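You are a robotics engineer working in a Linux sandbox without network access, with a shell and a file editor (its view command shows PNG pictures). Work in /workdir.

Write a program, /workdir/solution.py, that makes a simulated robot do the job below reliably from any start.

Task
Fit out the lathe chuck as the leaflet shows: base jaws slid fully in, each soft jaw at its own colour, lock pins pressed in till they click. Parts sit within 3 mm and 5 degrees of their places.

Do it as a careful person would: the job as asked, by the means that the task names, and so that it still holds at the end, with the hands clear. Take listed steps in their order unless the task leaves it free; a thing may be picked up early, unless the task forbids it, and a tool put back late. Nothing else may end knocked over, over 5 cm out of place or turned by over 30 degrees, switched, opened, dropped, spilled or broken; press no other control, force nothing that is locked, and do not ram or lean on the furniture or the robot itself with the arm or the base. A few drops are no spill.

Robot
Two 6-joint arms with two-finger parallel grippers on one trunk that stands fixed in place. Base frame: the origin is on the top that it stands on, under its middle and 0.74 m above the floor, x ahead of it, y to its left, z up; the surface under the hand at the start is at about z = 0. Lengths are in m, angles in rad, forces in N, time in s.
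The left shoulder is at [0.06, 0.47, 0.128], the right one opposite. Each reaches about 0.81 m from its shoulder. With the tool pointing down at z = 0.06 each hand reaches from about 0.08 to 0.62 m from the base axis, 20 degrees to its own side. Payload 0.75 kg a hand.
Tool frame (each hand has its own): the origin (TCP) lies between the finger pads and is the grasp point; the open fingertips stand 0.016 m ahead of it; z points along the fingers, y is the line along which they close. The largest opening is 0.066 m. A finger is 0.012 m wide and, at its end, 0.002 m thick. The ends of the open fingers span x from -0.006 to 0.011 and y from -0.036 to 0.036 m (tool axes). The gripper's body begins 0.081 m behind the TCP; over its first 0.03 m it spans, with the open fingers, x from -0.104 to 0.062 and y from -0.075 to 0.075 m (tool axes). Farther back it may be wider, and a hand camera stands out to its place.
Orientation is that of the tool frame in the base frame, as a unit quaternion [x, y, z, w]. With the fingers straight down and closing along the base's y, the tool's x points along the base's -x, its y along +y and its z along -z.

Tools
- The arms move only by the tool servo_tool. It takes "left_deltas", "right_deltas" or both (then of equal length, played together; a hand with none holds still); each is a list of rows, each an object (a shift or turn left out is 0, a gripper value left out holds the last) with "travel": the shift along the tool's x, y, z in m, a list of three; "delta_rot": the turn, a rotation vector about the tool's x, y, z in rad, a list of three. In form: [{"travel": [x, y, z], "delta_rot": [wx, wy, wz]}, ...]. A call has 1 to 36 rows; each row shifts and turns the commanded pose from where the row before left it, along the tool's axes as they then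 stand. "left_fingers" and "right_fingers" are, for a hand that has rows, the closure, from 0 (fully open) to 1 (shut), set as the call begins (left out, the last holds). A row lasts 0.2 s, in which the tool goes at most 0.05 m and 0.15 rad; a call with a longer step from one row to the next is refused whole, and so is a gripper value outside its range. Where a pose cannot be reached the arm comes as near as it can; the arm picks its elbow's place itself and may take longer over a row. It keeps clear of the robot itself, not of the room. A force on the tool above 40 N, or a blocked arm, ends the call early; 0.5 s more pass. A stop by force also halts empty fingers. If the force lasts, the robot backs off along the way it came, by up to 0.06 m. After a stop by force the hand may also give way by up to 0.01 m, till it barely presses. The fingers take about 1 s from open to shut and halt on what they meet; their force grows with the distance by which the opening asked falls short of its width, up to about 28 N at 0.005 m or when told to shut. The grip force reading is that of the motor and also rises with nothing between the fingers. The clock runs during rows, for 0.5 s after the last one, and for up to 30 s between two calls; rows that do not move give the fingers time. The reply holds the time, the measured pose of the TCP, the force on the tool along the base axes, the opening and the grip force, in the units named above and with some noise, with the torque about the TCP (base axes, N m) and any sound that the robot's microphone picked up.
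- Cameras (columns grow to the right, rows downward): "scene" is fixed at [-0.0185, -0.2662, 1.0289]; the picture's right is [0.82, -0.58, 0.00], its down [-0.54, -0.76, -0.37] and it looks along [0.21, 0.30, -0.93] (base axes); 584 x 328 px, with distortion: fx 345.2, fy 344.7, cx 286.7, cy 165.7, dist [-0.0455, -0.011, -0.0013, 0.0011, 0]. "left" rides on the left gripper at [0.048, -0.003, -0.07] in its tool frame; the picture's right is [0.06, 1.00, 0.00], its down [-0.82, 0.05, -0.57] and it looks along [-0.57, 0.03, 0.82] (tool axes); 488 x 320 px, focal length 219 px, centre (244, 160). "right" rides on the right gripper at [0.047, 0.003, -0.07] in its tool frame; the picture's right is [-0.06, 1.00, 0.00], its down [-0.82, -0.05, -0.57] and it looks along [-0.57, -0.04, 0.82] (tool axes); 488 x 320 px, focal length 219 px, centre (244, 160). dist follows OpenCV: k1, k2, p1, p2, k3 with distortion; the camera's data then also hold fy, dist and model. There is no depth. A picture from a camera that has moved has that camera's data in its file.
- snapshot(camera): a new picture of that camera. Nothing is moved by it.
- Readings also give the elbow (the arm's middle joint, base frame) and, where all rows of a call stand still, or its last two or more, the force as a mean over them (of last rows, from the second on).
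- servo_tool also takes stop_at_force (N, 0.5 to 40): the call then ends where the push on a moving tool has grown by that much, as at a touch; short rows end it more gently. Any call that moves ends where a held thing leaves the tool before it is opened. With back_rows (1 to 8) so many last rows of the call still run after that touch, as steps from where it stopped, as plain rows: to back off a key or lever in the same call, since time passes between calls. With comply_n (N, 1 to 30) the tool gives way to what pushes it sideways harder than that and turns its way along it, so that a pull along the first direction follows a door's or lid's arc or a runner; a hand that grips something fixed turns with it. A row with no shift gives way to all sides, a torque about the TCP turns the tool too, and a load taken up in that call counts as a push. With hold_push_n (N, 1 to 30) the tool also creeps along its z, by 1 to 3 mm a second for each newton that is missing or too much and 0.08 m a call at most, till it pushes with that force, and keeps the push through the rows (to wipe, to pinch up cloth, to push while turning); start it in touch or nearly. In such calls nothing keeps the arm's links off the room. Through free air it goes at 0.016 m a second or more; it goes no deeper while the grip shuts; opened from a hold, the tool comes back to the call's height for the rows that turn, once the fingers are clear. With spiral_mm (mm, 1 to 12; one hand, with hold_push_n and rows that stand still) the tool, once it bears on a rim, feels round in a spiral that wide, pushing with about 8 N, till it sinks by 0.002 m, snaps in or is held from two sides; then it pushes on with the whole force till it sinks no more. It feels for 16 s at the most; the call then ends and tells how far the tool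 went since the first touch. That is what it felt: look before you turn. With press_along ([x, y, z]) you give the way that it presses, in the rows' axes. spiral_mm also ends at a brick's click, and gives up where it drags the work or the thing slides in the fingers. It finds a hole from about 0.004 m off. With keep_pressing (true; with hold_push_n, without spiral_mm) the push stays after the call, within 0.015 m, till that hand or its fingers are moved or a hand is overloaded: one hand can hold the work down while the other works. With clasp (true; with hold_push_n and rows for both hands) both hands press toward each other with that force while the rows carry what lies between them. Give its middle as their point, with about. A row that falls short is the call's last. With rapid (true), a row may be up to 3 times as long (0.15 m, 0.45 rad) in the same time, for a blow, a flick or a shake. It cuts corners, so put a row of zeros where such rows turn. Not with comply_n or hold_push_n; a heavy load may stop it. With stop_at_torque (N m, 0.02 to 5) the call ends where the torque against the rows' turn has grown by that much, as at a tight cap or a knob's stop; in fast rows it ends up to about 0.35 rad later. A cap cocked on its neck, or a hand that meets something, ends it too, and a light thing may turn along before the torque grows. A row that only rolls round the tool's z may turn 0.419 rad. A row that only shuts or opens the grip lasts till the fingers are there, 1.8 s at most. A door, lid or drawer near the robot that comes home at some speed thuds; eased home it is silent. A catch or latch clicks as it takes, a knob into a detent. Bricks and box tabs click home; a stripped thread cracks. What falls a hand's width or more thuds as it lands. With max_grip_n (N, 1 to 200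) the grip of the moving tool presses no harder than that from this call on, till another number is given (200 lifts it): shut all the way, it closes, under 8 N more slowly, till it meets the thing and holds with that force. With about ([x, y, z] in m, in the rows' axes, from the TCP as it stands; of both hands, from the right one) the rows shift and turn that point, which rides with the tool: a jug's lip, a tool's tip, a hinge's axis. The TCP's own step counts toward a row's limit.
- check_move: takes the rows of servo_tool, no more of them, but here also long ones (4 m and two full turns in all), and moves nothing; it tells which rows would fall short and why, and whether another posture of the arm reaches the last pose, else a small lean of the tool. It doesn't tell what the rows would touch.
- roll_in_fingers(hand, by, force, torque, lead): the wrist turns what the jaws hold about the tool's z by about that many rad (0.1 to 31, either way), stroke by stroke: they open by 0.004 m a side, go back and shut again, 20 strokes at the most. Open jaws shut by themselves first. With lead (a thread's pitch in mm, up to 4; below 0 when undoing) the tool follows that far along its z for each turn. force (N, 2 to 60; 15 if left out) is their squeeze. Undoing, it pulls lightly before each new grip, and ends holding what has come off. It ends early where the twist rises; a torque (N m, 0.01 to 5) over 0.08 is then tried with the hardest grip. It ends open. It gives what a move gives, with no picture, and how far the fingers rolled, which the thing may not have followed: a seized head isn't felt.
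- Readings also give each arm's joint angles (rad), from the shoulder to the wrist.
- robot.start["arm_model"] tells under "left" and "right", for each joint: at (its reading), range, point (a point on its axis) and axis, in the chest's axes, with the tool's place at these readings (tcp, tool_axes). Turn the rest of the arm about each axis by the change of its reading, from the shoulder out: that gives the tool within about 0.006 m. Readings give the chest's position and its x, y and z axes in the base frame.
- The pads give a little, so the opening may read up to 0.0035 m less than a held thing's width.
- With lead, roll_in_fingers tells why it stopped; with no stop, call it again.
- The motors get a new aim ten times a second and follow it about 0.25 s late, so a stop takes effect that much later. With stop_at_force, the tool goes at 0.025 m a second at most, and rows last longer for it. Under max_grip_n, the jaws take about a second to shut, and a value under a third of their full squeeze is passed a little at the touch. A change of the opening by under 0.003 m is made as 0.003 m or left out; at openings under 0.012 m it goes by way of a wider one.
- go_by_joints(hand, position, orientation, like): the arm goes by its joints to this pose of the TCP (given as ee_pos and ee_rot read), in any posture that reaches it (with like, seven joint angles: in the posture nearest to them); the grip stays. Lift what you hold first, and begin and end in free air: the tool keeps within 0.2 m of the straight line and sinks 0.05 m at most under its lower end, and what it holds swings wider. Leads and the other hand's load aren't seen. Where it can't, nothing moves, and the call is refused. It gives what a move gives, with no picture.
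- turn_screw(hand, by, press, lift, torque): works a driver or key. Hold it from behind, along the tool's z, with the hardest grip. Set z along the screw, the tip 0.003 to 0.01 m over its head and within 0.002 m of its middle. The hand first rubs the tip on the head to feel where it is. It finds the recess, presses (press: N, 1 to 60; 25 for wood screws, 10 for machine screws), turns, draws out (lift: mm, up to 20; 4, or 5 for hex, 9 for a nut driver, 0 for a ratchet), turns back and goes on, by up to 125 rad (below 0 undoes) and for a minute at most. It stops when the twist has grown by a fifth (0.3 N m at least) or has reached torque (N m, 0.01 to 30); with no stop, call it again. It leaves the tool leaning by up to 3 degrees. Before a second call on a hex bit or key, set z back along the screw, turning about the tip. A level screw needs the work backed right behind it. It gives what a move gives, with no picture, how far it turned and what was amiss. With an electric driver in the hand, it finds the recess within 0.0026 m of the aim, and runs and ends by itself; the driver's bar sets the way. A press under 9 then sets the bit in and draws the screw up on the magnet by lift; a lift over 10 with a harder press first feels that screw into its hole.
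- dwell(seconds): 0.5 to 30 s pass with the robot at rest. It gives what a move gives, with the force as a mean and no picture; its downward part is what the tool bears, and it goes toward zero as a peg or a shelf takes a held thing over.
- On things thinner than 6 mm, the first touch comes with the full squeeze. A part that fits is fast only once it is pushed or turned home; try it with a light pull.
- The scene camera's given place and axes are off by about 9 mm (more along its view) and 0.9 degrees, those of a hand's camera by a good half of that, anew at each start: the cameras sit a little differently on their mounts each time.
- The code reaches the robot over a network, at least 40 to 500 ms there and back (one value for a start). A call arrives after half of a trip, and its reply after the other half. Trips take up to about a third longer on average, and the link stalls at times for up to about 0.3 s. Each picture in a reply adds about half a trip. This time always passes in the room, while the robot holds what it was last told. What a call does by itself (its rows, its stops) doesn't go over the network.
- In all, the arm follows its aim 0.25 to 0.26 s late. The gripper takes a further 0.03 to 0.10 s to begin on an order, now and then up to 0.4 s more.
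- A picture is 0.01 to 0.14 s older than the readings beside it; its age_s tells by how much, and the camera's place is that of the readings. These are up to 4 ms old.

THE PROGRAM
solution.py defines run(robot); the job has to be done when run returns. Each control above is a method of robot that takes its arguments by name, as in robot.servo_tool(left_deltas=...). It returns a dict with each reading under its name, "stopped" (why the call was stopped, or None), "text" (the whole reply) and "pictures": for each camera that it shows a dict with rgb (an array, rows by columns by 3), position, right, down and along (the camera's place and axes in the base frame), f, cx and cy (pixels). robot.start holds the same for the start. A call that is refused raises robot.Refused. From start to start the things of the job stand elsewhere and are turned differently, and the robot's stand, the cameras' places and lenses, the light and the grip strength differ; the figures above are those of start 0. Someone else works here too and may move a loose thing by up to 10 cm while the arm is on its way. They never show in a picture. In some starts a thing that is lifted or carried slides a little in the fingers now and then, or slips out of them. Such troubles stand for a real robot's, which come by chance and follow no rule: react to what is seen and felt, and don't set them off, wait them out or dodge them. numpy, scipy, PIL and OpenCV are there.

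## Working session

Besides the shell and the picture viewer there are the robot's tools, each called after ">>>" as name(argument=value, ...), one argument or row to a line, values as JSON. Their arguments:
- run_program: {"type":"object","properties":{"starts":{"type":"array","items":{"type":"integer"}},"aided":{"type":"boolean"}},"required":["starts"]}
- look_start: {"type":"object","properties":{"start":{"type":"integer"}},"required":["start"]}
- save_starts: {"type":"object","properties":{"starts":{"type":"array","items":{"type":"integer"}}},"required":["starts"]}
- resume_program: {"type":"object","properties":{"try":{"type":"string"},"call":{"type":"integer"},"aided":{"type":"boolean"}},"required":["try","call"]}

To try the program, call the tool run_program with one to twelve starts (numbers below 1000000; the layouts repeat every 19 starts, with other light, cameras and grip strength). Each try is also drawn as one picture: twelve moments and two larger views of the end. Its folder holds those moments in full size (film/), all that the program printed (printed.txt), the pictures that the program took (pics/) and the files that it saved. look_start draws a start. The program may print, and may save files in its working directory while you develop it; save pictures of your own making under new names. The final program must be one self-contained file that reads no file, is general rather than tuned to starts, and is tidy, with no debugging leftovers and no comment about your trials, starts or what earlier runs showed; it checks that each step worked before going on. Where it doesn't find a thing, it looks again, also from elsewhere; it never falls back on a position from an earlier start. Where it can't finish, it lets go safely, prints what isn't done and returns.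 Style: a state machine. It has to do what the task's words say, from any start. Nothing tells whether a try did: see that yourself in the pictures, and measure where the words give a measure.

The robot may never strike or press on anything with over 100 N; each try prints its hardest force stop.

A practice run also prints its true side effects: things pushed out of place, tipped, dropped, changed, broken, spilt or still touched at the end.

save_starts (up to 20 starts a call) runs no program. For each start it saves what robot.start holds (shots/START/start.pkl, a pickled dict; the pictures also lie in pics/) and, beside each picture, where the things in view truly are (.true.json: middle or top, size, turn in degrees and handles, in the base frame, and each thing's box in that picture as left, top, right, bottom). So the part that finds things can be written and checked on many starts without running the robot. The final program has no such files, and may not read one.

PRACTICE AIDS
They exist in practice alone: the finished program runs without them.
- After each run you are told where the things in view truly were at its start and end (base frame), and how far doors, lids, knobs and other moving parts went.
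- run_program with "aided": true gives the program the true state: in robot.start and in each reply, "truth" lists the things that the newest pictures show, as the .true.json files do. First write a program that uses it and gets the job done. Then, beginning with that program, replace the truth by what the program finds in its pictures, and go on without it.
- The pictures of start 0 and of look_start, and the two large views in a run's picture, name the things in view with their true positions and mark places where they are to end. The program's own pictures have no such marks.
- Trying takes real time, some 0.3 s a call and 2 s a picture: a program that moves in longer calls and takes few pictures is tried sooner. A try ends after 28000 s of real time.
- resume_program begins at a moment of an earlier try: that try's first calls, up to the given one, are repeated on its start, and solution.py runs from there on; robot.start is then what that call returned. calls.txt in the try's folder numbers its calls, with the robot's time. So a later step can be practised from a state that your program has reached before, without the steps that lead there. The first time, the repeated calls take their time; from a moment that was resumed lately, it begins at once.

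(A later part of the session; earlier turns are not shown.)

```bash
cd /workdir; cat src/d_view.py src/e_cell.py src/f_part.py
```

```text
# ---------------------------------------------------------------- seeing

def sample(image, pixels):
    return cv2.remap(image, np.float32(pixels), None, cv2.INTER_LINEAR, borderMode=cv2.BORDER_REPLICATE)


class View:
    """A picture of a hand's camera, with the place that it was taken from."""

    def __init__(self, arm, picture):
        self.arm, self.reading, self.opening = arm, arm.reading.copy(), arm.opening
        self.rgb = cv2.GaussianBlur(np.float32(picture["rgb"]) / 255, (0, 0), 0.6)
        self.tones = np.sqrt(self.rgb)
        self.focal, self.centre = picture["f"], np.array([picture["cx"], picture["cy"]]) - 0.5
        self.size = np.array(self.rgb.shape[1::-1])
        self.register()

    def register(self):
        """Places the camera by the arm's present calibration, and marks what the fingers cover."""
        self.tool = forward(self.arm.hand, self.reading + self.arm.offsets)
        self.camera = self.tool @ self.arm.mount
        fingers = self.paint([finger_points(self.opening, side, 7.0) for side in (1, -1)], self.tool)
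        self.fingers = cv2.dilate(fingers, np.ones((5, 5), np.uint8)) > 0

    def toned(self, tones):
        """The same view, with its edges sought in another image."""
        other = copy.copy(self)
        other.tones = tones
        return other

    def project(self, points, frame=np.eye(4)):
        local = carry(inv(self.camera) @ frame, points)
        return local[..., :2] / np.maximum(local[..., 2:], 5 * MM) * self.focal + self.centre

    def ground(self, pixels, height):
        """Where the rays through these pixels meet a level plane."""
        rays = np.insert((np.asarray(pixels) - self.centre) / self.focal, 2, 1.0, axis=-1) @ self.camera[:3, :3].T
        return self.camera[:3, 3] + rays * (height - self.camera[2, 3]) / np.minimum(rays[..., 2:], -0.01)

    def open_at(self, pixels):
        """Which pixels lie in the picture and beside the fingers."""
        inside = np.all((pixels > 1) & (pixels < self.size - 2), axis=-1)
        column, row = np.moveaxis(np.clip(np.round(pixels), 0, self.size - 1).astype(int), -1, 0)
        return inside & ~self.fingers[row, column]

    def paint(self, solids, frame):
        """The pixels that convex solids, given by their corners, cover."""
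        mask = np.zeros(self.rgb.shape[:2], np.uint8)
        for corners in solids:
            depth = carry(inv(self.camera) @ frame, corners)[:, 2] - 10 * MM
            ahead, behind = np.flatnonzero(depth > 0), np.flatnonzero(depth <= 0)
            if len(ahead):
                first, second = (index.ravel() for index in np.meshgrid(ahead, behind))
                share = (depth[first] / (depth[first] - depth[second]))[:, None]
                corners = np.vstack([corners[ahead], corners[first] + share * (corners[second] - corners[first])])
                cv2.fillConvexPoly(mask, cv2.convexHull(np.int32(np.round(self.project(corners, frame) * 8))), 1, shift=3)
        return mask

    def outline(self, shape, frame, others=(), masked=True):
        """The edge points of a shape that show in the picture: in its own frame, as pixels, and their normals."""
        eye = self.camera[:3, 3]
        points, tangents = shape.edges(carry(inv(frame), eye))
        pixels = self.project(points, frame)
        along = self.project(points + 0.1 * MM * tangents, frame) - pixels
        length = np.linalg.norm(along, axis=1)
        shown = (length > 0.02) & (self.open_at(pixels) if masked else True)
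        for other in others:
            shown[shown] = ~other.hides(eye, carry(frame, points[shown]), 0.5 * MM)
        return points[shown], pixels[shown], along[shown, ::-1] * [-1, 1] / length[shown, None]

    def nearest_edges(self, pixels, normals, reach):
        """How far along each normal the likeliest edge lies, and how clear it is, from 0 to 1."""
        steps = np.arange(-reach - 1, reach + 1.01, 0.25)
        line = pixels[:, None] + steps[:, None] * normals[:, None]
        aside = (normals[:, ::-1] * [1, -1])[:, None]
        profile = sum(sample(self.tones, line + shift * aside) for shift in (-1, 0, 1)) / 3
        slope, steps = np.linalg.norm(profile[:, 4:] - profile[:, :-4], axis=2), steps[3:-3]
        before, middle, after = slope[:, :-2], slope[:, 1:-1], slope[:, 2:]
        nearness = np.exp(-0.5 * (1.5 * steps / reach) ** 2)
        merit = np.where((middle >= before) & (middle > after), np.minimum(middle, 0.1) * nearness, 0)
        best = np.arange(len(pixels)), merit.argmax(1)
        bend = np.minimum(before[best] - 2 * middle[best] + after[best], -1e-9)
        distances = steps[best[1]] + 0.125 * np.clip((before[best] - after[best]) / bend, -1, 1)
        return distances, np.clip((middle[best] - 0.008) / 0.04, 0, 1) * (merit[best] > 0)

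    def fit(self, shape, start, spread, reaches, others=(), prior=None, masked=True):
        """Lays a shape's edges on the picture's. It may leave the prior pose by about spread, in its own axes."""
        frame, prior = start, start if prior is None else prior
        for reach in reaches:
            points, pixels, normals = self.outline(shape, frame, others, masked)
            if len(points) < 6:
                break
            distances, clearness = self.nearest_edges(pixels, normals, reach)
            targets = (pixels * normals).sum(1) + distances
            for _ in range(3):
                seen = inv(self.camera) @ frame
                local = carry(seen, points)
                flat = (local[:, :2] * normals).sum(1) / local[:, 2]
                misses = targets - self.focal * flat - normals @ self.centre
                rates = (np.c_[normals, -flat] * self.focal / local[:, 2:]) @ seen[:3, :3]
                rates = np.c_[rates, np.cross(points, rates)]
                weights = 0.6 * clearness / (1 + (misses / (0.3 * reach)) ** 2)
                system = rates.T * weights @ rates + np.diag(1 / spread ** 2)
                pull = rates.T @ (weights * misses) - pose_step(inv(prior) @ frame) / spread ** 2
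                frame = frame @ step_pose(np.linalg.solve(system, pull))
        return frame

    def support(self, shape, frame, others=(), masked=True):
        """The share of a shape's visible edge points that have an edge of the picture on them, and their number."""
        points, pixels, normals = self.outline(shape, frame, others, masked)
        if len(points) < 6:
            return 0.0, 0
        distances, clearness = self.nearest_edges(pixels, normals, 2)
        return float(np.mean(clearness * np.exp(-0.5 * (distances / 0.7) ** 2))), len(points)

    def best_shifts(self, shape, frame, steps, count, blur, others=(), masked=True):
        """Of many steps from a pose, the poses whose edges lie best on the picture's."""
        points, _, normals = self.outline(shape, frame, others, masked)
        if len(points) < 6:
            return [frame]
        points, normals = points[::1 + len(points) // 150], normals[::1 + len(points) // 150]
        smooth = cv2.GaussianBlur(self.tones, (0, 0), blur)
        turns = Rotation.from_rotvec(steps[:, 3:]).as_matrix()
        pixels = self.project(points @ turns.transpose(0, 2, 1) + steps[:, None, :3], frame)
        slope = np.linalg.norm(sample(smooth, pixels + blur * normals) - sample(smooth, pixels - blur * normals), axis=2)
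        merit = np.minimum(slope, 0.15) * (self.open_at(pixels) if masked else 1)
        return [frame @ step_pose(steps[index]) for index in np.argsort(-merit.sum(1))[:count]]


def spreads(shift_mm, turn_deg):
    return np.r_[np.broadcast_to(shift_mm, 3) * MM, np.broadcast_to(turn_deg, 3) * DEG]


def grid(*axes):
    return np.array(list(itertools.product(*axes)), float)


def blobs(mask):
    """The middle and the area of each patch in a mask."""
    _, _, stats, middles = cv2.connectedComponentsWithStats(np.uint8(mask))
    return middles[1:], stats[1:, cv2.CC_STAT_AREA]


# ---------------------------------------------------------------- the chuck and the calibration

CHUCK = chuck_shape()
CHUCK_HEIGHT = 0.070
COLOURS = ("red", "green", "blue")


def tint(rgb, colour):
    """How far a colour's channel stands out from the other two, as a share of the brightest."""
    own = COLOURS.index(colour)
    return (rgb[..., own] - np.delete(rgb, own, axis=-1).max(-1)) / (rgb.max(-1) + 0.03)


def find_dots(view):
    """For each colour, the pixels of patches that have about a dot's size if they lie on the chuck's face."""
    dots = {}
    for colour in COLOURS:
        middles, areas = blobs(tint(view.rgb, colour) > (0.3 if colour == "red" else 0.15))
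        across, down = (view.ground(middles + step, CHUCK_HEIGHT) - view.ground(middles, CHUCK_HEIGHT)
                        for step in np.eye(2))
        areas = areas * np.linalg.norm(np.cross(across, down), axis=1) / MM ** 2
        dots[colour] = middles[(areas > 35) & (areas < 260)]
    return dots


def dot_matches(view, dots, frame, slots):
    """The chuck's dots that have a patch of their colour near them, and these patches."""
    matches = []
    for colour, side in itertools.product(COLOURS, (1, -1)):
        dot = rot_z(slots[colour]) @ [DOT[0] * MM, side * DOT[1] * MM, 0]
        if len(dots[colour]):
            gaps = np.linalg.norm(view.ground(dots[colour], CHUCK_HEIGHT) - carry(frame, dot), axis=1)
            if gaps.min() < 18 * MM:
                matches.append((dot, dots[colour][gaps.argmin()]))
    return matches


def find_chuck(view):
    """The chuck's pose, x along the red slot, and the angle of each colour's slot; None if it is not seen."""
    dots, best = find_dots(view), ([], None, None)
    for colour, order in itertools.product(COLOURS, (1, -1)):
        slots = {name: order * angle for name, angle in zip(COLOURS, SLOT_ANGLES)}
        for first, second in itertools.permutations(view.ground(dots[colour], CHUCK_HEIGHT), 2):
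            if abs(norm(first - second) - 2 * DOT[1] * MM) < 14 * MM:
                outward = np.cross(unit(first - second), [0, 0, 1])
                frame = pose((first + second) / 2 - DOT[0] * MM * outward,
                             rot_z(np.arctan2(outward[1], outward[0]) - slots[colour]))
                best = max(best, (dot_matches(view, dots, frame, slots), frame, slots), key=lambda tried: len(tried[0]))
    matches, frame, slots = best
    if len(matches) < 4:
        return None
    points, pixels = (np.array(column) for column in zip(*matches))
    spread = spreads(30, 5)
    step = least_squares(lambda step: np.r_[(view.project(points, frame @ step_pose(step)) - pixels).ravel(),
                                            0.5 * step / spread], np.zeros(6), x_scale=spread, loss="soft_l1").x
    frame = view.fit(CHUCK, frame @ step_pose(step), spread, (4, 3, 2, 1.5, 1.5))
    return (frame, slots) if view.support(CHUCK, frame)[0] > 0.3 else None


def find_mount(view):
    """The camera's pose on the gripper, from the fingers' edges, and how well they are seen."""
    shape = finger_outline(view.opening)
    span = np.arange(-18, 19, 2) * MM
    starts = view.best_shifts(shape, view.tool, grid(span, span, span, [0], [0], [0]), 6, 2.5, masked=False)
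    fits = [view.fit(shape, start, spreads(10, 0.5), (5, 3, 2, 1.5), masked=False) for start in starts]
    merit, tool = max(((view.support(shape, fit, masked=False)[0], fit) for fit in fits), key=lambda pair: pair[0])
    return inv(tool) @ view.camera, merit


def calibrate(sightings, chuck):
    """Sets the arms' joint offsets and camera mounts from views of the chuck, and gives the chuck's pose."""
    arms = list(dict.fromkeys(view.arm for view, _ in sightings))
    mount_spread, view_spread = spreads(0.5, 0.25), spreads(0.4, 0.2)

    def unpack(values):
        frame = pose((values[0], values[1], CHUCK_HEIGHT), rot_z(values[2]))
        return frame, dict(zip(arms, values[3:].reshape(-1, 2, 6)))

    def misses(values):
        frame, own = unpack(values)
        rows = [np.r_[offsets / (2 * DEG), step / mount_spread] for offsets, step in own.values()]
        for view, seen in sightings:
            offsets, step = own[view.arm]
            tool = forward(view.arm.hand, view.reading + offsets)
            rows.append(pose_step(inv(frame) @ tool @ step_pose(step) @ view.arm.finger_mount @ seen) / view_spread)
        return np.concatenate(rows)

    start = np.r_[chuck[:2, 3], heading(chuck), np.concatenate([np.r_[arm.offsets, np.zeros(6)] for arm in arms])]
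    values = least_squares(misses, start, x_scale=0.01).x
    frame, own = unpack(least_squares(misses, values, x_scale=0.01, loss="soft_l1", f_scale=1.5).x)
    for arm, (offsets, step) in own.items():
        arm.offsets, arm.mount = offsets, step_pose(step) @ arm.finger_mount
    return frame


# ---------------------------------------------------------------- the work cell

class Thing:
    """Something with a shape, at a pose, and the sorts of surface that it shows."""

    def __init__(self, name, shape, frame=None, surfaces=("black", "steel")):
        self.name, self.shape, self.pose, self.surfaces = name, shape, frame, surfaces
        self.corners = np.vstack(shape.corners)
        self.low, self.high = self.corners.min(0), self.corners.max(0)

    @property
    def middle(self):
        return carry(self.pose, (self.low + self.high) / 2)

    def gaps(self, points):
        """How far the points are from it, at least."""
        local = carry(inv(self.pose), points)
        gaps = np.maximum(self.low - local, local - self.high).max(1)
        near = gaps < 60 * MM
        if near.any():
            gaps[near] = self.shape.gaps(local[near])
        return gaps

    def hides(self, eye, points, grow=0.0):
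        """Which of the points an eye at this place cannot see for it."""
        local = inv(self.pose)
        return self.shape.hides(carry(local, eye), carry(local, points), grow)


def hidden(eye, points, things):
    return np.any([thing.hides(eye, points) for thing in things], axis=0)


def fixtures():
    """The robot's mast and arm bases."""
    things = [Thing("mast foot", post_shape((53, 0, 46), (42, 46, 104)), pose()),
              Thing("mast", post_shape((14, 0, 600)), pose((-0.005, 0, 0.1), rot_y(-17 * DEG)))]
    return things + [Thing(hand + " base", post_shape((106, 0, 12), (68, 12, 150)), pose(shoulder * [1, 1, 0]))
                     for hand, shoulder in SHOULDER.items()]


def clearance(hand, joints, opening, things, load=None):
    """The least gap between the things or the bench and the gripper, the forearm or the corners of a load."""
    frames = links(hand, joints)
    gripper = gripper_points(round(opening / MM))
    points = [np.linspace(frames[2][:3, 3], frames[4][:3, 3], 7), carry(frames[-1], gripper)]
    radii = [np.full(7, 35 * MM), np.where(gripper[:, 2] < -60 * MM, 5 * MM, 0)]
    if load is not None:
        points.append(carry(frames[-1], load))
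        radii.append(np.zeros(len(load)))
    points, radii = np.vstack(points), np.concatenate(radii)
    return min((gaps - radii).min() for gaps in [points[:, 2]] + [thing.gaps(points) for thing in things])


def joint_path(hand, stops):
    """Rows of joint angles through the stops, at a travelling pace."""
    path = []
    for start, end in zip(stops, stops[1:]):
        reach = norm(forward(hand, end)[:3, 3] - forward(hand, start)[:3, 3])
        count = 1 + int(max(np.abs(end - start).max() / 0.11, reach / 0.03))
        path += list(np.linspace(start, end, count + 1)[1:])
    return path


def raised(hand, joints, height):
    """Joint angles with the tool at least that high; drawn toward the shoulder where the reach needs it."""
    tool = forward(hand, joints)
    inward = unit((SHOULDER[hand] - tool[:3, 3]) * [1, 1, 0])
    for pull in np.arange(0, 0.13, 0.02):
        higher = inverse(hand, shifted(tool, pull * inward + [0, 0, max(0.0, height - tool[2, 3])]))
        if allowed(higher):
            return higher
    return joints


def roundabout(hand, start, goal, clear):
    """Stops that join two postures, from trees of clear ways that grow at random from both; None if they do not meet."""
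    chance, side, trees = np.random.default_rng(0), np.sign(SHOULDER[hand][1]), ([[start]], [[goal]])
    for attempt in range(500):
        own, other = trees[attempt % 2], trees[1 - attempt % 2]
        x, y, z, yaw, pitch = chance.uniform((-0.1, -0.1, 0.1, -np.pi, -0.4), (0.5, 0.7, 0.35, np.pi, 0.4))
        target = inverse(hand, pose((x, side * y, z), facing(yaw, pitch)))
        if allowed(target):
            branch = min(own, key=lambda branch: norm(branch[-1] - target))
            tip = branch[-1] + chance.uniform(0.1, 1) * (target - branch[-1])
            if clear([branch[-1], tip]):
                own.append(branch + [tip])
                meeting = min(other, key=lambda branch: norm(branch[-1] - tip))
                if clear([tip, meeting[-1]]):
                    return (own[-1] + meeting[::-1])[::1 if own is trees[0] else -1]
    return None


def find_path(hand, start, goal, opening, things, load=None):
    """A clear way between two postures: straight, else over the things, else round them. None if there is none."""
    def room(joints):
        return clearance(hand, joints, opening, things, load)

    def clear(stops):
        return all(room(joints) >= needed for joints in joint_path(hand, stops))

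    needed = min(20 * MM, room(start) - 1.5 * MM, room(goal) - 1.5 * MM)
    side = np.sign(SHOULDER[hand][1])
    detours = [inverse(hand, pose((x, side * y, 0.24), facing(-side * 45 * DEG)))
               for x, y in ((0.25, 0.2), (0.3, 0.35), (0.2, 0.1))]
    for detour in [[]] + [[joints] for joints in detours]:
        for height in (0.0, 0.1, 0.14, 0.18, 0.23, 0.3):
            stops = [start, raised(hand, start, height), *detour, raised(hand, goal, height), goal]
            if clear(stops):
                return joint_path(hand, stops)
    stops = roundabout(hand, start, goal, clear)
    return stops and joint_path(hand, stops)


def looking(arm, point, distance, rotation, ahead=18 * DEG):
    """The tool's pose that has a point in the open part of the picture, that far from the camera."""
    sight = arm.mount[:3, 3] + distance * np.array([-np.sin(ahead), 0, np.cos(ahead)])
    return pose(point - rotation @ sight, rotation)


# ---------------------------------------------------------------- the parts and their seats

Hold = collections.namedtuple("Hold", "pose width")


class Kind:
    """What all parts of one sort share. The first rest is the usual one; spare holds only serve to turn or shift a part."""

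    def __init__(self, name, shape, surface, mass, rests, holds=(), spare_holds=(), symmetry=1, stud=None):
        self.name, self.shape, self.surface, self.mass, self.stud = name, shape, surface, mass, stud
        self.rests = [resting(shape, turn(np.array(rest) * DEG)) for rest in rests]
        self.holds, self.all_holds = holds, [*holds, *spare_holds]
        self.symmetry, self.round = symmetry, symmetry == 0
        self.corners = np.vstack(shape.corners)
        probes = np.random.default_rng(0).uniform(self.corners.min(0), self.corners.max(0), (1500, 3))
        self.probes = probes[shape.gaps(probes) < 0][:120]

    def laid_down(self, frame):
        """The pose in the usual rest that is nearest to this one."""
        rest = self.rests[0]
        axis = 0 if rest[2, 2] > 0.9 else 2
        laid = pose(rotation=rot_z(np.arctan2(frame[1, axis], frame[0, axis]))) @ rest
        return shifted(laid, (frame - laid)[:3, 3] * LEVEL)

    def alike(self, frame, other, shift, angle):
        """Whether two poses differ, in what matters, by less than this."""
        step = inv(frame) @ other
        cosine = step[2, 2] if self.round else (np.trace(step[:3, :3]) - 1) / 2
        return norm(step[:3, 3]) < shift and cosine > np.cos(angle)

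    def rests_on_bench(self, frame):
        """Whether a part could lie like this with nothing to lean on."""
        tilts = [abs(np.arccos(rest[2, 2]) - np.arccos(np.clip(frame[2, 2], -1, 1))) if self.round
                 else np.arccos(np.clip(rest[2, :3] @ frame[2, :3], -1, 1)) for rest in self.rests]
        return min(tilts) < 12 * DEG and abs(carry(frame, self.corners)[:, 2].min()) < 7 * MM

    def spins(self, frame):
        """The poses that stand for the same as this one, as far as they matter for gripping."""
        if not self.round:
            return [frame]
        if abs(frame[2, 2]) > 0.9:
            angles = np.arange(0, 360, 15) * DEG
        else:
            angles = np.arctan2(frame[2, 1], frame[2, 0]) + np.array([0, 180]) * DEG
        return [frame @ pose(rotation=rot_z(angle)) for angle in angles]


def resting(shape, rotation):
    """The pose in which a shape, so turned, lies on the bench with its middle over the origin."""
    corners = np.vstack(shape.corners) @ rotation.T
    middle = (corners.min(0) + corners.max(0)) / 2
    return pose((-middle[0], -middle[1], -corners[:, 2].min()), rotation)


def pinch(point, width, depth, closing="y", pitches=np.arange(0, 360, 7.5), flips=(0, 180)):
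    """The holds that close along an axis on a point, with the fingertips that far beyond it; all in mm and degrees."""
    axes = {"x": rot_z(90 * DEG), "y": np.eye(3), "z": rot_x(90 * DEG)}[closing] if isinstance(closing, str) else closing
    pad = pose((FINGER_TIP.mean(0) - [0, 0, depth]) * MM)
    return [Hold(pad @ inv(pose(np.array(point) * MM, axes) @ pose(rotation=rot_y(pitch) @ facing(flip))), width * MM)
            for flip, pitch in grid(flips, pitches) * DEG]


SLANTS = np.arange(22.5, 61, 7.5)
STOP = Kind("work stop", stop_shape(), "brass", 0.24, [(0, 0, 0), (0, 109, 0), (0, 180, 0)],
            pinch((0, 0, 29), 19.5, 6, flips=[0]), pinch((0, 0, 8), 39, 5, flips=[0]), symmetry=0)
BASE_JAW = Kind("base jaw", base_jaw_shape(), "black", 0.33,
                [(0, 0, 0), (0, 90, 0), (0, -90, 0), (102.3, 0, 0), (-102.3, 0, 0), (0, 191.7, 0)],
                pinch((1, 0, 25.5), 21, 6),
                pinch((0, 0, 17), 60, 4, "x") + pinch((-6, 0, 14.9), 29.8, 4, "z")
                + pinch((0, 0, 3.5), 31, 6, pitches=np.arange(112.5, 248, 7.5)), stud=np.array([19.1, 0, 39.0]) * MM)
SOFT_JAWS = {colour: Kind(colour + " soft jaw", soft_jaw_shape(), colour, 0.13,
                          [(0, 0, 0), (0, 90, 0), (90, 0, 0), (-90, 0, 0), (0, 180, 0)],
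                          pinch((4, 0, 13), 30, 6),
                          [hold for side in (1, -1) for hold in pinch((8, side * 7, 22.5), 48, 2.5, "x", side * SLANTS)
                           + pinch((8, side * 9, 11.9), 23.8, 5, "z", np.arange(-60, 61, 7.5) + 90 + side * 90)])
             for colour in COLOURS}
PIN = Kind("lock pin", pin_shape(), "steel", 0.04, [(0, 82.5, 0), (0, 180, 0)], pinch((0, 0, 8), 16, 4, flips=[0]),
           pinch((0, 0, -7.5), 47, 2.5, rot_y(-82.5 * DEG) @ rot_z(90 * DEG)), symmetry=0)
PIN_HEAD = 15.9 * MM
HOME = 1.4 * MM
STAND = Kind("pin stand", stand_shape(), "black", 0.0, [(0, 0, 0)], symmetry=2)
STAND_HOLES = [pose((0, y * MM, 39 * MM)) for y in (-46, 0, 46)]


class Part(Thing):
    """A loose part. One that has fallen may lie any way up, and on or against other things."""

    def __init__(self, kind):
        super().__init__(kind.name, kind.shape, surfaces=[kind.surface])
        self.kind = kind
        self.seat = self.last_place = None
        self.sharpness = 0.0
        self.searches = self.misses = self.nudges = self.relays = 0
        self.fallen = self.examined = False
        self.false_leads = []

    def lose(self, place, fallen=False):
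        if self.seat:
            self.seat.fill(None)
        self.seat = self.pose = None
        self.last_place, self.fallen, self.examined = place, self.fallen or fallen, False
        self.false_leads = []

    def lay(self, frame):
        """Notes the pose in which a close look has found it."""
        height = carry(frame, self.corners)[:, 2].min()
        self.pose = shifted(frame, -height * UP) if height < 6 * MM else frame
        usual = self.kind.laid_down(frame)
        self.fallen = not self.kind.alike(usual, self.pose, 6 * MM, (12 if self.kind is PIN else 7) * DEG)
        if not self.fallen:
            self.pose, self.sharpness = usual, 3.0

    @property
    def in_stand(self):
        return self.kind is PIN and self.pose is not None and self.pose[2, 2] > 0.9 and self.pose[2, 3] > 30 * MM


class Seat:
    """A place for a part. Its way in is a list of shifts from it, in its own axes, of which two are in free air."""

    def __init__(self, name, kind, frame, way_in, under=None, slants=()):
        self.name, self.kind, self.pose, self.under, self.slants = name, kind, frame, under, slants
        self.way_in = np.array(way_in) * MM @ frame[:3, :3].T
        self.setbacks = self.blocks = 0
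        self.fill(None)

    def fill(self, part):
        self.part = part
        self.checked = self.clicked = self.done = False
        if part:
            part.seat, part.fallen = self, False

    def note(self, frame):
        """Takes note of how its part has been seen to sit."""
        self.part.pose, self.checked = frame, True
        x = carry(inv(self.pose), frame[:3, 3])[0]
        self.done = self.clicked if self.kind is PIN else self.kind is STOP or x < HOME
        if self.clicked:
            self.part.pose = shifted(self.pose, self.play())
        if self.kind in SOFT_JAWS.values():
            self.under.part.pose = shifted(self.under.pose, max(x, 0) * self.pose[:3, 0])

    def takes_in(self, frame):
        """Whether a part at this pose is in the seat, or well on its way in."""
        along = {BASE_JAW: (45, 0, 0), PIN: (0, 0, 22), STOP: (0, 0, 0)}.get(self.kind, (10, 0, 0))
        return any(self.kind.alike(self.pose @ pose(shift), frame, 3.5 * MM, 8 * DEG)
                   for shift in np.linspace(np.zeros(3), along, 16) * MM)

    def goals(self, hold):
        """The poses in which a part may be let go here, each with the slant from which it then drops into place."""
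        for goal in self.kind.spins(self.pose):
            yield goal, 0.0
            for slant in self.slants:
                tipped = turn(goal[:3, :3] @ hold.pose[1, :3] * slant) @ goal[:3, :3]
                yield shifted(resting(self.kind.shape, tipped), goal[:3, 3] * LEVEL), abs(slant)

    def play(self):
        """How far the seat has shifted with the jaw that it is on."""
        if not self.under or not self.under.part:
            return np.zeros(3)
        return self.pose[:3, 0] * max(carry(inv(self.under.pose), self.under.part.pose[:3, 3])[0], 0)


def chuck_seats(chuck, slots):
    """The seats, in the leaflet's steps."""
    bore = chuck @ pose((0, 0, -SLOT_DEPTH * MM))
    steps = [[Seat("the work stop", STOP, bore, [(0, 0, 50), (0, 0, 22), (0, 0, 11), (0, 0, 0)])], [], [], []]
    for colour, angle in slots.items():
        base = Seat("the base jaw at " + colour, BASE_JAW, bore @ pose(rotation=rot_z(angle)) @ pose((53.9 * MM, 0, 0)),
                    [(76, 0, 35), (68, 0, 7), (51, 0, 6.5), (51, 0, -1.2), (38, 0, -0.6), (20, 0, -0.3), (0, 0, 0)])
        soft = Seat("the %s soft jaw" % colour, SOFT_JAWS[colour], base.pose @ pose((-1.2 * MM, 0, 26 * MM)),
                    [(0, 0, 45), (0, 0, 17), (0, 0, 5), (0, 0, 0)], base)
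        pin = Seat("the lock pin at " + colour, PIN, soft.pose @ pose((-0.5 * MM, 0, 23.8 * MM)),
                   [(0, 0, 60), (0, 0, 35.5), (0, 0, 26.5), (0, 0, 12.5)], soft)
        for step, seat in zip(steps[1:], (base, soft, pin)):
            step.append(seat)
    return steps
```

```bash
cd /workdir; cat src/g_find.py
```

```text
# ---------------------------------------------------------------- finding the loose things

GOOD_FIT = 0.5
Sighting = collections.namedtuple("Sighting", "merit share pose")


def ramp(values, low, high):
    return np.clip((values - low) / (high - low), 0, 1)


def surfaces(view):
    """For each sort of surface, how like it each pixel is, from 0 to 1, judged against the bench's own colour."""
    rgb = view.rgb + 0.03
    warmth, redness = np.log(rgb[..., 0] / rgb[..., 2]), np.log(rgb[..., 0] / rgb[..., 1])
    bench = ~view.fingers & (warmth > 0.14) & (warmth < 0.8) & (redness > -0.03) & (redness < 0.35) & (rgb[..., 1] > 0.25)
    usual = np.median(rgb[bench], axis=0) if bench.sum() > 500 else np.array([0.72, 0.62, 0.47])
    red, green, blue = np.moveaxis(np.log(rgb / usual), 2, 0)
    light = np.exp(green)
    greyness = (blue - red) / max(np.log(usual[0] / usual[2]), 0.2)
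    maps = {"red": ramp(red - green, 0.2, 0.45),
            "green": ramp(green - np.maximum(red, blue - 0.3), 0.25, 0.5),
            "blue": ramp(np.minimum(blue - red - 0.45, blue - green - 0.25), 0.2, 0.45),
            "brass": ramp(green - blue, 0.15, 0.4) * ramp(green - red, -0.4, -0.25) * ramp(red - green, -0.25, -0.15)}
    plain = 1 - np.maximum.reduce(list(maps.values()))
    grey = ramp(greyness, 0.25, 0.6) * plain
    maps["steel"] = grey * ramp(light, 0.4, 0.65)
    maps["dark"] = ramp(light, 0.6, 0.42) * plain
    maps["black"] = np.maximum(grey * ramp(light, 1.15, 0.85), maps["dark"])
    maps["bench"] = plain * ramp(greyness, 0.6, 0.3) * ramp(light, 0.35, 0.5)
    maps["unshiny"] = np.dstack([0.35 * ramp(greyness, 0.05, 0.85), 0.3 * np.sqrt(np.minimum(light, 0.5)), 0.1 * np.sqrt(light)])
    return {name: np.float32(values) for name, values in maps.items()}


class Finder:
    """Finds parts in one view, leaving aside what known things cover."""

    def __init__(self, view, known):
        self.view, self.known = view, {}
        self.surfaces = surfaces(view)
        pixels = np.stack(np.meshgrid(*(np.arange(length) for length in view.size)), axis=-1)
        x, y, _ = np.moveaxis(view.ground(pixels, 15 * MM), 2, 0)
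        near = np.hypot(x - view.camera[0, 3], y - view.camera[1, 3]) < 0.5
        self.beyond = ~view.fingers & (~near | (x < -0.06) | (x > 0.58) | (np.abs(y) > 0.73))
        self.covers = np.int32(view.fingers | self.beyond)
        for thing in known:
            self.cover(thing)

    @property
    def free(self):
        return self.covers == 0

    def cover(self, thing):
        painted = cv2.dilate(self.view.paint(thing.shape.corners, thing.pose), np.ones((3, 3), np.uint8))
        if painted.any():
            self.known[thing] = painted
            self.covers += painted

    def uncover(self, thing):
        self.covers -= self.known.pop(thing, 0)

    def evidence(self, kind):
        """How much each pixel speaks for (1) or against (-1) its showing a part of this kind."""
        alike = [painted for thing, painted in self.known.items() if kind.surface in thing.surfaces]
        on_things = np.maximum(2 * self.surfaces["dark" if kind.surface == "black" else kind.surface] - 1, -0.5)
        image = np.where(self.free, 2 * self.surfaces[kind.surface] - 1, on_things)
        image = np.float32(np.where(np.any(alike + [self.view.fingers, self.beyond], axis=0), 0, image))
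        return cv2.copyMakeBorder(image[1:-1, 1:-1], 1, 1, 1, 1, cv2.BORDER_CONSTANT, value=0)

    def patch(self, shape, frame):
        """A shape's silhouette and the ring around it, cut out, with the pixel of the cut's corner."""
        corners = [self.view.project(solid, frame) for solid in shape.corners]
        low, high = np.vstack(corners).min(0), np.vstack(corners).max(0)
        width = int(np.clip(0.06 * norm(high - low), 2, 6))
        origin = np.floor(low).astype(int) - width - 1
        inside = np.zeros(np.minimum(np.ceil(high - origin).astype(int) + width + 2, 700)[::-1], np.uint8)
        for solid in corners:
            cv2.fillConvexPoly(inside, cv2.convexHull(np.int32(np.round((solid - origin) * 8))), 1, shift=3)
        ring = cv2.dilate(inside, cv2.getStructuringElement(cv2.MORPH_ELLIPSE, (2 * width + 1,) * 2)) - inside
        return np.float32(inside), np.float32(ring), origin

    @staticmethod
    def cut(image, origin, shape):
        shift = np.float32([[1, 0, -origin[0]], [0, 1, -origin[1]]])
        return cv2.warpAffine(np.float32(image), shift, (int(shape[1]), int(shape[0])), flags=cv2.INTER_NEAREST)

    def agreement(self, kind, frame):
        """How well a pose explains the colours, from 0 to 1, and the share of the part that shows."""
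        inside, ring, origin = self.patch(kind.shape, frame)
        free, like, bench = (self.cut(image, origin, inside.shape)
                             for image in (self.free, self.surfaces[kind.surface], self.surfaces["bench"]))
        filled = (inside * free * like).sum() / max((inside * free).sum(), 1)
        bare = (ring * free * bench).sum() / max((ring * free).sum(), 0.5 * ring.sum(), 1)
        return float(filled * bare), float((inside * free).sum() / max(inside.sum(), 1))

    def bare(self, thing):
        """Whether the bench shows where a thing was."""
        inside, _, origin = self.patch(thing.shape, thing.pose)
        return (inside * self.cut(self.surfaces["bench"] * self.free, origin, inside.shape)).sum() > 0.8 * inside.sum()

    def refine(self, kind, frame):
        """Fits a part that lies on the bench, and gives its merit, the share that shows, and its pose."""
        frame = kind.laid_down(frame)
        view = self.view.toned(self.surfaces["unshiny"]) if kind is PIN else self.view
        scale = view.focal * MM / norm(frame[:3, 3] - view.camera[:3, 3])
        span = np.linspace(-1, 1, 9) * (12 if kind is STAND else 5) * MM
        steps = grid(span, span, [0], [0], [0], np.linspace(-6, 6, 5) * DEG).reshape(-1, 2, 3) @ frame[:3, :3]
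        frame, = view.best_shifts(kind.shape, frame, steps.reshape(-1, 6), 1, max(1.0, scale), self.known)
        axes = np.abs(frame[2, :3])
        spread = spreads(np.where(axes > 0.7, 0.7, 6), np.where(axes > 0.7, 8, 0.3))
        frame = view.fit(kind.shape, frame, spread, np.maximum(np.array([2.5, 2, 1.2, 0.8]) * scale, 1.5), self.known)
        if kind is PIN:
            frame = self.view.fit(kind.shape, frame, spreads((0.1, 0.2, 2), 0.1), np.maximum(np.array([2.5, 2, 1.2, 0.8]) * scale, 1.5),
                                  self.known)
        agreement, share = self.agreement(kind, frame)
        merit = 0.6 * agreement + 0.4 * view.support(kind.shape, frame, self.known)[0]
        if kind.stud is not None:
            merit += 0.15 * (sample(self.surfaces["steel"], self.view.project([[kind.stud]], frame))[0, 0] - 0.7)
        return Sighting(merit, share, frame)

    def guesses(self, kind, pixel):
        """For each way of being turned, the place near a pixel where the part's silhouette fits best."""
        rest = kind.rests[0]
        height = carry(rest, kind.corners)[:, 2].mean()
        place = self.view.ground(pixel, height)
        evidence = (2 * self.surfaces[kind.surface] - 1) * self.free
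        upright = kind.round and rest[2, 2] > 0.9
        guesses = []
        for yaw in [0] if upright else np.arange(0, 360 // max(kind.symmetry, 1), 12):
            frame = pose(place * [1, 1, 0], rot_z(yaw * DEG)) @ rest
            inside, ring, origin = self.patch(kind.shape, frame)
            leeway = int(0.25 * max(inside.shape))
            around = self.cut(evidence, origin - leeway, np.array(inside.shape) + 2 * leeway)
            _, merit, _, corner = cv2.minMaxLoc(cv2.matchTemplate(around, inside - ring, cv2.TM_CCORR))
            moved = self.view.ground(pixel + np.array(corner) - leeway, height) - place
            guesses.append((merit / (inside.sum() + ring.sum()), shifted(frame, moved)))
        peaks = [guess for index, guess in enumerate(guesses)
                 if guess[0] >= max(guesses[index - 1][0], guesses[(index + 1) % len(guesses)][0])]
        return [frame for merit, frame in sorted(peaks, key=lambda guess: -guess[0])[:3] if merit > 0.3]

    def seeds(self, kind):
        """The middles of the patches that could be a part of this kind."""
        mask = np.uint8((self.surfaces[kind.surface] > 0.5) & (self.free | self.beyond))
        for pixel, area in zip(*blobs(cv2.morphologyEx(mask, cv2.MORPH_CLOSE, np.ones((3, 3))))):
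            if area > 25 and not self.beyond[round(pixel[1]), round(pixel[0])]:
                place = self.view.ground(pixel, 15 * MM) * [1, 1, 0]
                if 0.25 < area / self.patch(kind.shape, pose(place) @ kind.rests[0])[0].sum() < 3:
                    yield pixel

    def search(self, kind, expected):
        """Every part of a kind that shows, best first; the expected poses are tried along with the rest."""
        found = []
        starts = [(frame, 0.3) for frame in expected if self.agreement(kind, frame)[1] > 0.3]
        starts += [(frame, 0.7) for pixel in self.seeds(kind) for frame in self.guesses(kind, pixel)]
        fits = [(self.refine(kind, frame), least_share) for frame, least_share in starts]
        for sighting, least_share in sorted(fits, key=lambda fit: -fit[0].merit):
            share = self.agreement(kind, sighting.pose)[1]
            if sighting.merit > GOOD_FIT + 0.15 * (share < 0.7) and share > max(least_share, 0.7 * sighting.share):
                found.append(sighting)
                self.cover(Thing(kind.name, kind.shape, sighting.pose))
        return found


def stand_pins(finder, stand):
    """The holes of the stand that show, each with whether the head of a pin stands on it."""
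    view, holes = finder.view, []
    if view.support(stand.shape, stand.pose)[0] < 0.25:
        return holes
    for hole in STAND_HOLES:
        frame = stand.pose @ hole
        head, top = (view.project([[[radius * np.cos(angle), radius * np.sin(angle), z] for angle in np.arange(12) * np.pi / 6]],
                                  frame) for radius, z in ((5.8 * MM, 15 * MM), (15 * MM, 0)))
        if view.open_at(head).all() and norm(frame[:3, 3] - view.camera[:3, 3]) < 0.4:
            light, dark = (np.median(sample(view.rgb, pixels), axis=(0, 1)) for pixels in (head, top))
            holes.append((frame, light[2] > 1.35 * dark[2] + 0.04 and light[2] > 0.85 * light[0]))
    return holes


def take_stock(view, parts, others):
    """Brings the poses of the loose parts up to date with a view, and gives those that it shows."""
    finder = Finder(view, others + [part for part in parts if part.pose is not None])
    shown = []
    for kind in dict.fromkeys(part.kind for part in parts):
        unseen = [part for part in parts if part.kind is kind]
        lying = [part for part in unseen if part.pose is not None and not part.in_stand]
        for part in lying:
            finder.uncover(part)
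        due = [part for part in lying if finder.bare(part)]
        sightings = finder.search(kind, [part.pose for part in lying])
        if kind is PIN:
            stands = [part for part in parts if part.kind is STAND and part.pose is not None]
            for frame, filled in [hole for stand in stands for hole in stand_pins(finder, stand)]:
                due += [pin for pin in unseen if pin.in_stand and norm(pin.pose[:3, 3] - frame[:3, 3]) < 22 * MM]
                sightings += [Sighting(0.7, 1.0, frame)] * int(filled)

        def distance(part, sighting):
            return np.inf if part.pose is None else norm(part.pose[:3, 3] - sighting.pose[:3, 3])

        for sighting in sorted(sightings, key=lambda sighting: min(distance(part, sighting) for part in unseen)):
            if not unseen:
                break
            part = min(unseen, key=lambda part: distance(part, sighting))
            sharpness = sighting.merit * sighting.share ** 4 / norm(sighting.pose[:3, 3] - view.camera[:3, 3])
            if distance(part, sighting) > 30 * MM:
                missing = [part for part in unseen if part.pose is None or part in due]
                if not missing and sighting.merit < 0.68:
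                    continue
                part = min(missing or unseen, key=lambda part: distance(part, sighting))
                part.sharpness = 0.0
            if sharpness > 0.9 * part.sharpness or (sighting.share > 0.95 and distance(part, sighting) > 6 * MM):
                part.pose, part.sharpness = sighting.pose, sharpness
            unseen.remove(part)
            shown.append(part)
        for part in unseen:
            if part in due:
                part.lose(part.middle)
            elif part in lying:
                finder.cover(part)
    return shown


def fit_views(views, shape, frame, others):
    """The pose that best agrees with several views, each of which may be off a little, and how well it does."""
    owns = [frame] * len(views)
    for reach in (5, 4, 3, 2, 1.5):
        owns = [view.fit(shape, own, spreads(1.0, 1.0), (reach,), others, frame) for view, own in zip(views, owns)]
        frame = frame @ step_pose(np.mean([pose_step(inv(frame) @ own) for own in owns], axis=0))
    supports, counts = np.array([view.support(shape, own, others) for view, own in zip(views, owns)]).T
    return frame, supports @ counts / max(counts.sum(), 0.5 * len(shape.points))


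class Hull:
    """A block of space around a place, with how strongly the views speak for a part's being in each cell."""
    CELL = 2.5 * MM

    def __init__(self, evidence, place, reach, others):
        self.corner = place * LEVEL - [reach + 35 * MM, reach + 35 * MM, 2 * self.CELL]
        cells = np.moveaxis(np.indices(np.int32(np.array([reach + 35 * MM] * 2 + [75 * MM]) * 2 / self.CELL)), 0, -1)
        self.points = self.corner + cells * self.CELL
        layers = []
        for points in self.points:
            votes = np.array([sample(image, view.project(points)) for view, image in evidence])
            flat = points.reshape(-1, 3)
            inside = np.min([flat[:, 2]] + [thing.gaps(flat) for thing in others], axis=0) < -2 * MM
            layers.append(np.where(inside.reshape(votes[0].shape), -1, 0.7 * votes.mean(0) + 0.3 * votes.min(0)))
        self.merit = np.float32(layers)

    def merits(self, probes, places, turns):
        cells = np.int32((probes @ turns.transpose(0, 2, 1) + (places - self.corner)[:, None]) / self.CELL + 0.5)
        return self.merit[tuple(np.moveaxis(np.clip(cells, 0, np.array(self.merit.shape) - 1), -1, 0))].mean(1)

    def poses(self, kind, count):
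        """The poses, all unlike each other, in which a part best fills the likely cells."""
        chance, size = np.random.default_rng(0), 2000
        centre = kind.probes.mean(0)
        likely = np.argsort(-uniform_filter(self.merit, 5).ravel())[:1500]
        places = self.points.reshape(-1, 3)[chance.choice(likely, size)]
        turns = Rotation.from_quat(chance.normal(size=(size, 4))).as_matrix()
        merits = self.merits(kind.probes - centre, places, turns)
        for scale in np.geomspace(1, 0.08, 60):
            moved = places + chance.normal(size=(size, 3)) * 6 * MM * scale
            swung = Rotation.from_rotvec(chance.normal(size=(size, 3)) * 20 * DEG * scale).as_matrix() @ turns
            tried = self.merits(kind.probes - centre, moved, swung)
            better = tried > merits
            places[better], turns[better], merits[better] = moved[better], swung[better], tried[better]
        found = []
        for index in np.argsort(-merits)[:size // 2]:
            frame = pose(places[index] - turns[index] @ centre, turns[index])
            if len(found) < count and not any(kind.alike(frame, other, 8 * MM, 20 * DEG) for other in found):
                found.append(frame)
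        return found


def filling(evidence, points, others):
    """How strongly the views, each with its evidence, speak for a part's being at those of the points that they show."""
    votes = np.concatenate([sample(image, view.project([points]))[0, ~hidden(view.camera[:3, 3], points, others)]
                            for view, image in evidence])
    return votes.sum() / max(np.count_nonzero(votes), len(points))


def locate(views, kind, place, reach, others, expected):
    """The pose of a part that may lie any way up within reach of a place; None if it is not there."""
    evidence = [(view, Finder(view, others).evidence(kind)) for view in views]
    best = 0.6, None
    for start in Hull(evidence, place, reach, others).poses(kind, 16) + expected:
        frame, support = fit_views(views, kind.shape, start, others)
        gap = min(thing.gaps(carry(frame, kind.shape.points)).min() for thing in others)
        if gap > -5 * MM and (gap < 5 * MM or kind.rests_on_bench(frame)):
            merit = 0.7 * support + 0.4 * filling(evidence, carry(frame, kind.probes), others)
            best = max(best, (merit, frame), key=lambda pair: pair[0])
    return best[1]


def find_again(view, part, others):
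    """The pose of a fallen part, brought up to date with a view; None if it no longer lies there."""
    span = np.arange(-8, 8.1, 1.0) * MM
    steps = grid(span, span, [0], [0], [0], [0]).reshape(-1, 2, 3) @ part.pose[:3, :3]
    fits = [view.fit(part.shape, start, spreads(0.6, 0.6), (3, 2, 1.5), others)
            for start in view.best_shifts(part.shape, part.pose, steps.reshape(-1, 6), 3, 1.5, others)]
    support, frame = max(((view.support(part.shape, fit, others)[0], fit) for fit in fits), key=lambda pair: pair[0])
    return frame if support > 0.35 else None


def find_held(view, kind, hold):
    """The pose of a held part in the tool's frame, allowing for its having slid or swung; None if it is not made out."""
    closing = np.abs(hold[1, :3]) > 0.7
    spread = spreads(np.where(closing, 0.3, 1.2), np.where(closing, 1.5, 0.4))
    span, pad = np.arange(-9, 9.1, 1.5) * MM, pose((3.5 * MM, 0, 12 * MM))
    slides = [pad @ step_pose(step) @ inv(pad) for step in grid(span, [0], span, [0], np.arange(-8, 9, 4) * DEG, [0])]
    best = 0.3, None
    for swing in np.array([0, 20, -20, 40, -40, 60, -60, 80, -80, 100, -100]) * DEG:
        swung = pad @ pose(rotation=rot_y(swing)) @ inv(pad) @ hold
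        frame, steps = view.tool @ swung, np.array([pose_step(inv(swung) @ slide @ swung) for slide in slides])
        for start in [frame] + view.best_shifts(kind.shape, frame, steps, 4, 1.5):
            fit = view.fit(kind.shape, start, spread, (4, 3, 2, 1.5, 1.5))
            change = min(norm(pose_step(inv(view.tool @ hold) @ fit) / spreads(1, 1)), 15)
            best = max(best, (view.support(kind.shape, fit)[0] - 0.008 * change, inv(view.tool) @ fit), key=lambda pair: pair[0])
        if swing == 0 and best[0] > 0.5:
            break
    return best[1]


def find_seated(view, kind, frame, others):
    """Where a part is on its way into a seat: its pose, and how sure that is, from 0 to 1."""
    axis, reach = {STOP: (2, 0), BASE_JAW: (0, 45), PIN: (2, 24)}.get(kind, (0, 12))
    along = np.eye(6)[axis]
    frame, = view.best_shifts(kind.shape, frame, np.arange(0, reach + 1)[:, None] * MM * along, 1, 1.0, others)
    frame = view.fit(kind.shape, frame, spreads(0.5 + 2 * along[:3] * (reach > 0), 0.4), (3, 2, 1.5, 1.5), others)
    support, count = view.support(kind.shape, frame, others)
    return frame, support * min(1.0, count / (0.3 * len(kind.shape.points)))


def leaflet_pose(x, y, yaw):
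    return pose((x, y, 0), rot_z(yaw) @ rot_x(-90 * DEG))


def find_leaflet(views, chuck):
    """The leaflet's pose, from the line where the bench gives way to its paper; None if that is not clear."""
    cell = 4 * MM
    x, y = np.meshgrid(np.arange(0.28, 0.76, cell), np.arange(-0.52, 0.6, cell), indexing="ij")
    total, count = np.zeros(x.shape), np.zeros(x.shape)
    for view in views:
        maps, pixels = surfaces(view), view.project(np.stack([x, y, np.zeros(x.shape)], axis=-1))
        seen = view.open_at(pixels) & (sample(view.paint(CHUCK.corners, chuck), pixels) == 0)
        total += seen * sample(maps["steel"] - maps["bench"], pixels)
        count += seen
    evidence, best = np.float32(total / np.maximum(count, 1)), (0.4, None)
    u, v = np.meshgrid(np.arange(-36, 37) * cell, np.arange(-60, 61) * cell, indexing="ij")
    for yaw in np.arange(-30, 31, 1.5) * DEG:
        deep, wide = u * np.cos(yaw) + v * np.sin(yaw), np.abs(v * np.cos(yaw) - u * np.sin(yaw))
        stripe = np.float32(np.where((deep > 0) & (wide < 0.21), 1, -1) * ((np.abs(deep) < 16 * MM) & (wide < 0.235)))
        _, merit, _, (column, row) = cv2.minMaxLoc(cv2.matchTemplate(evidence, stripe / np.abs(stripe).sum(), cv2.TM_CCORR))
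        if merit > best[0]:
            foot = np.array([x[row + 36, 0], y[0, column + 60]])
            best = merit, leaflet_pose(*foot + 96.5 * MM * np.array([np.cos(yaw), np.sin(yaw)]), yaw)
    return best[1]
```

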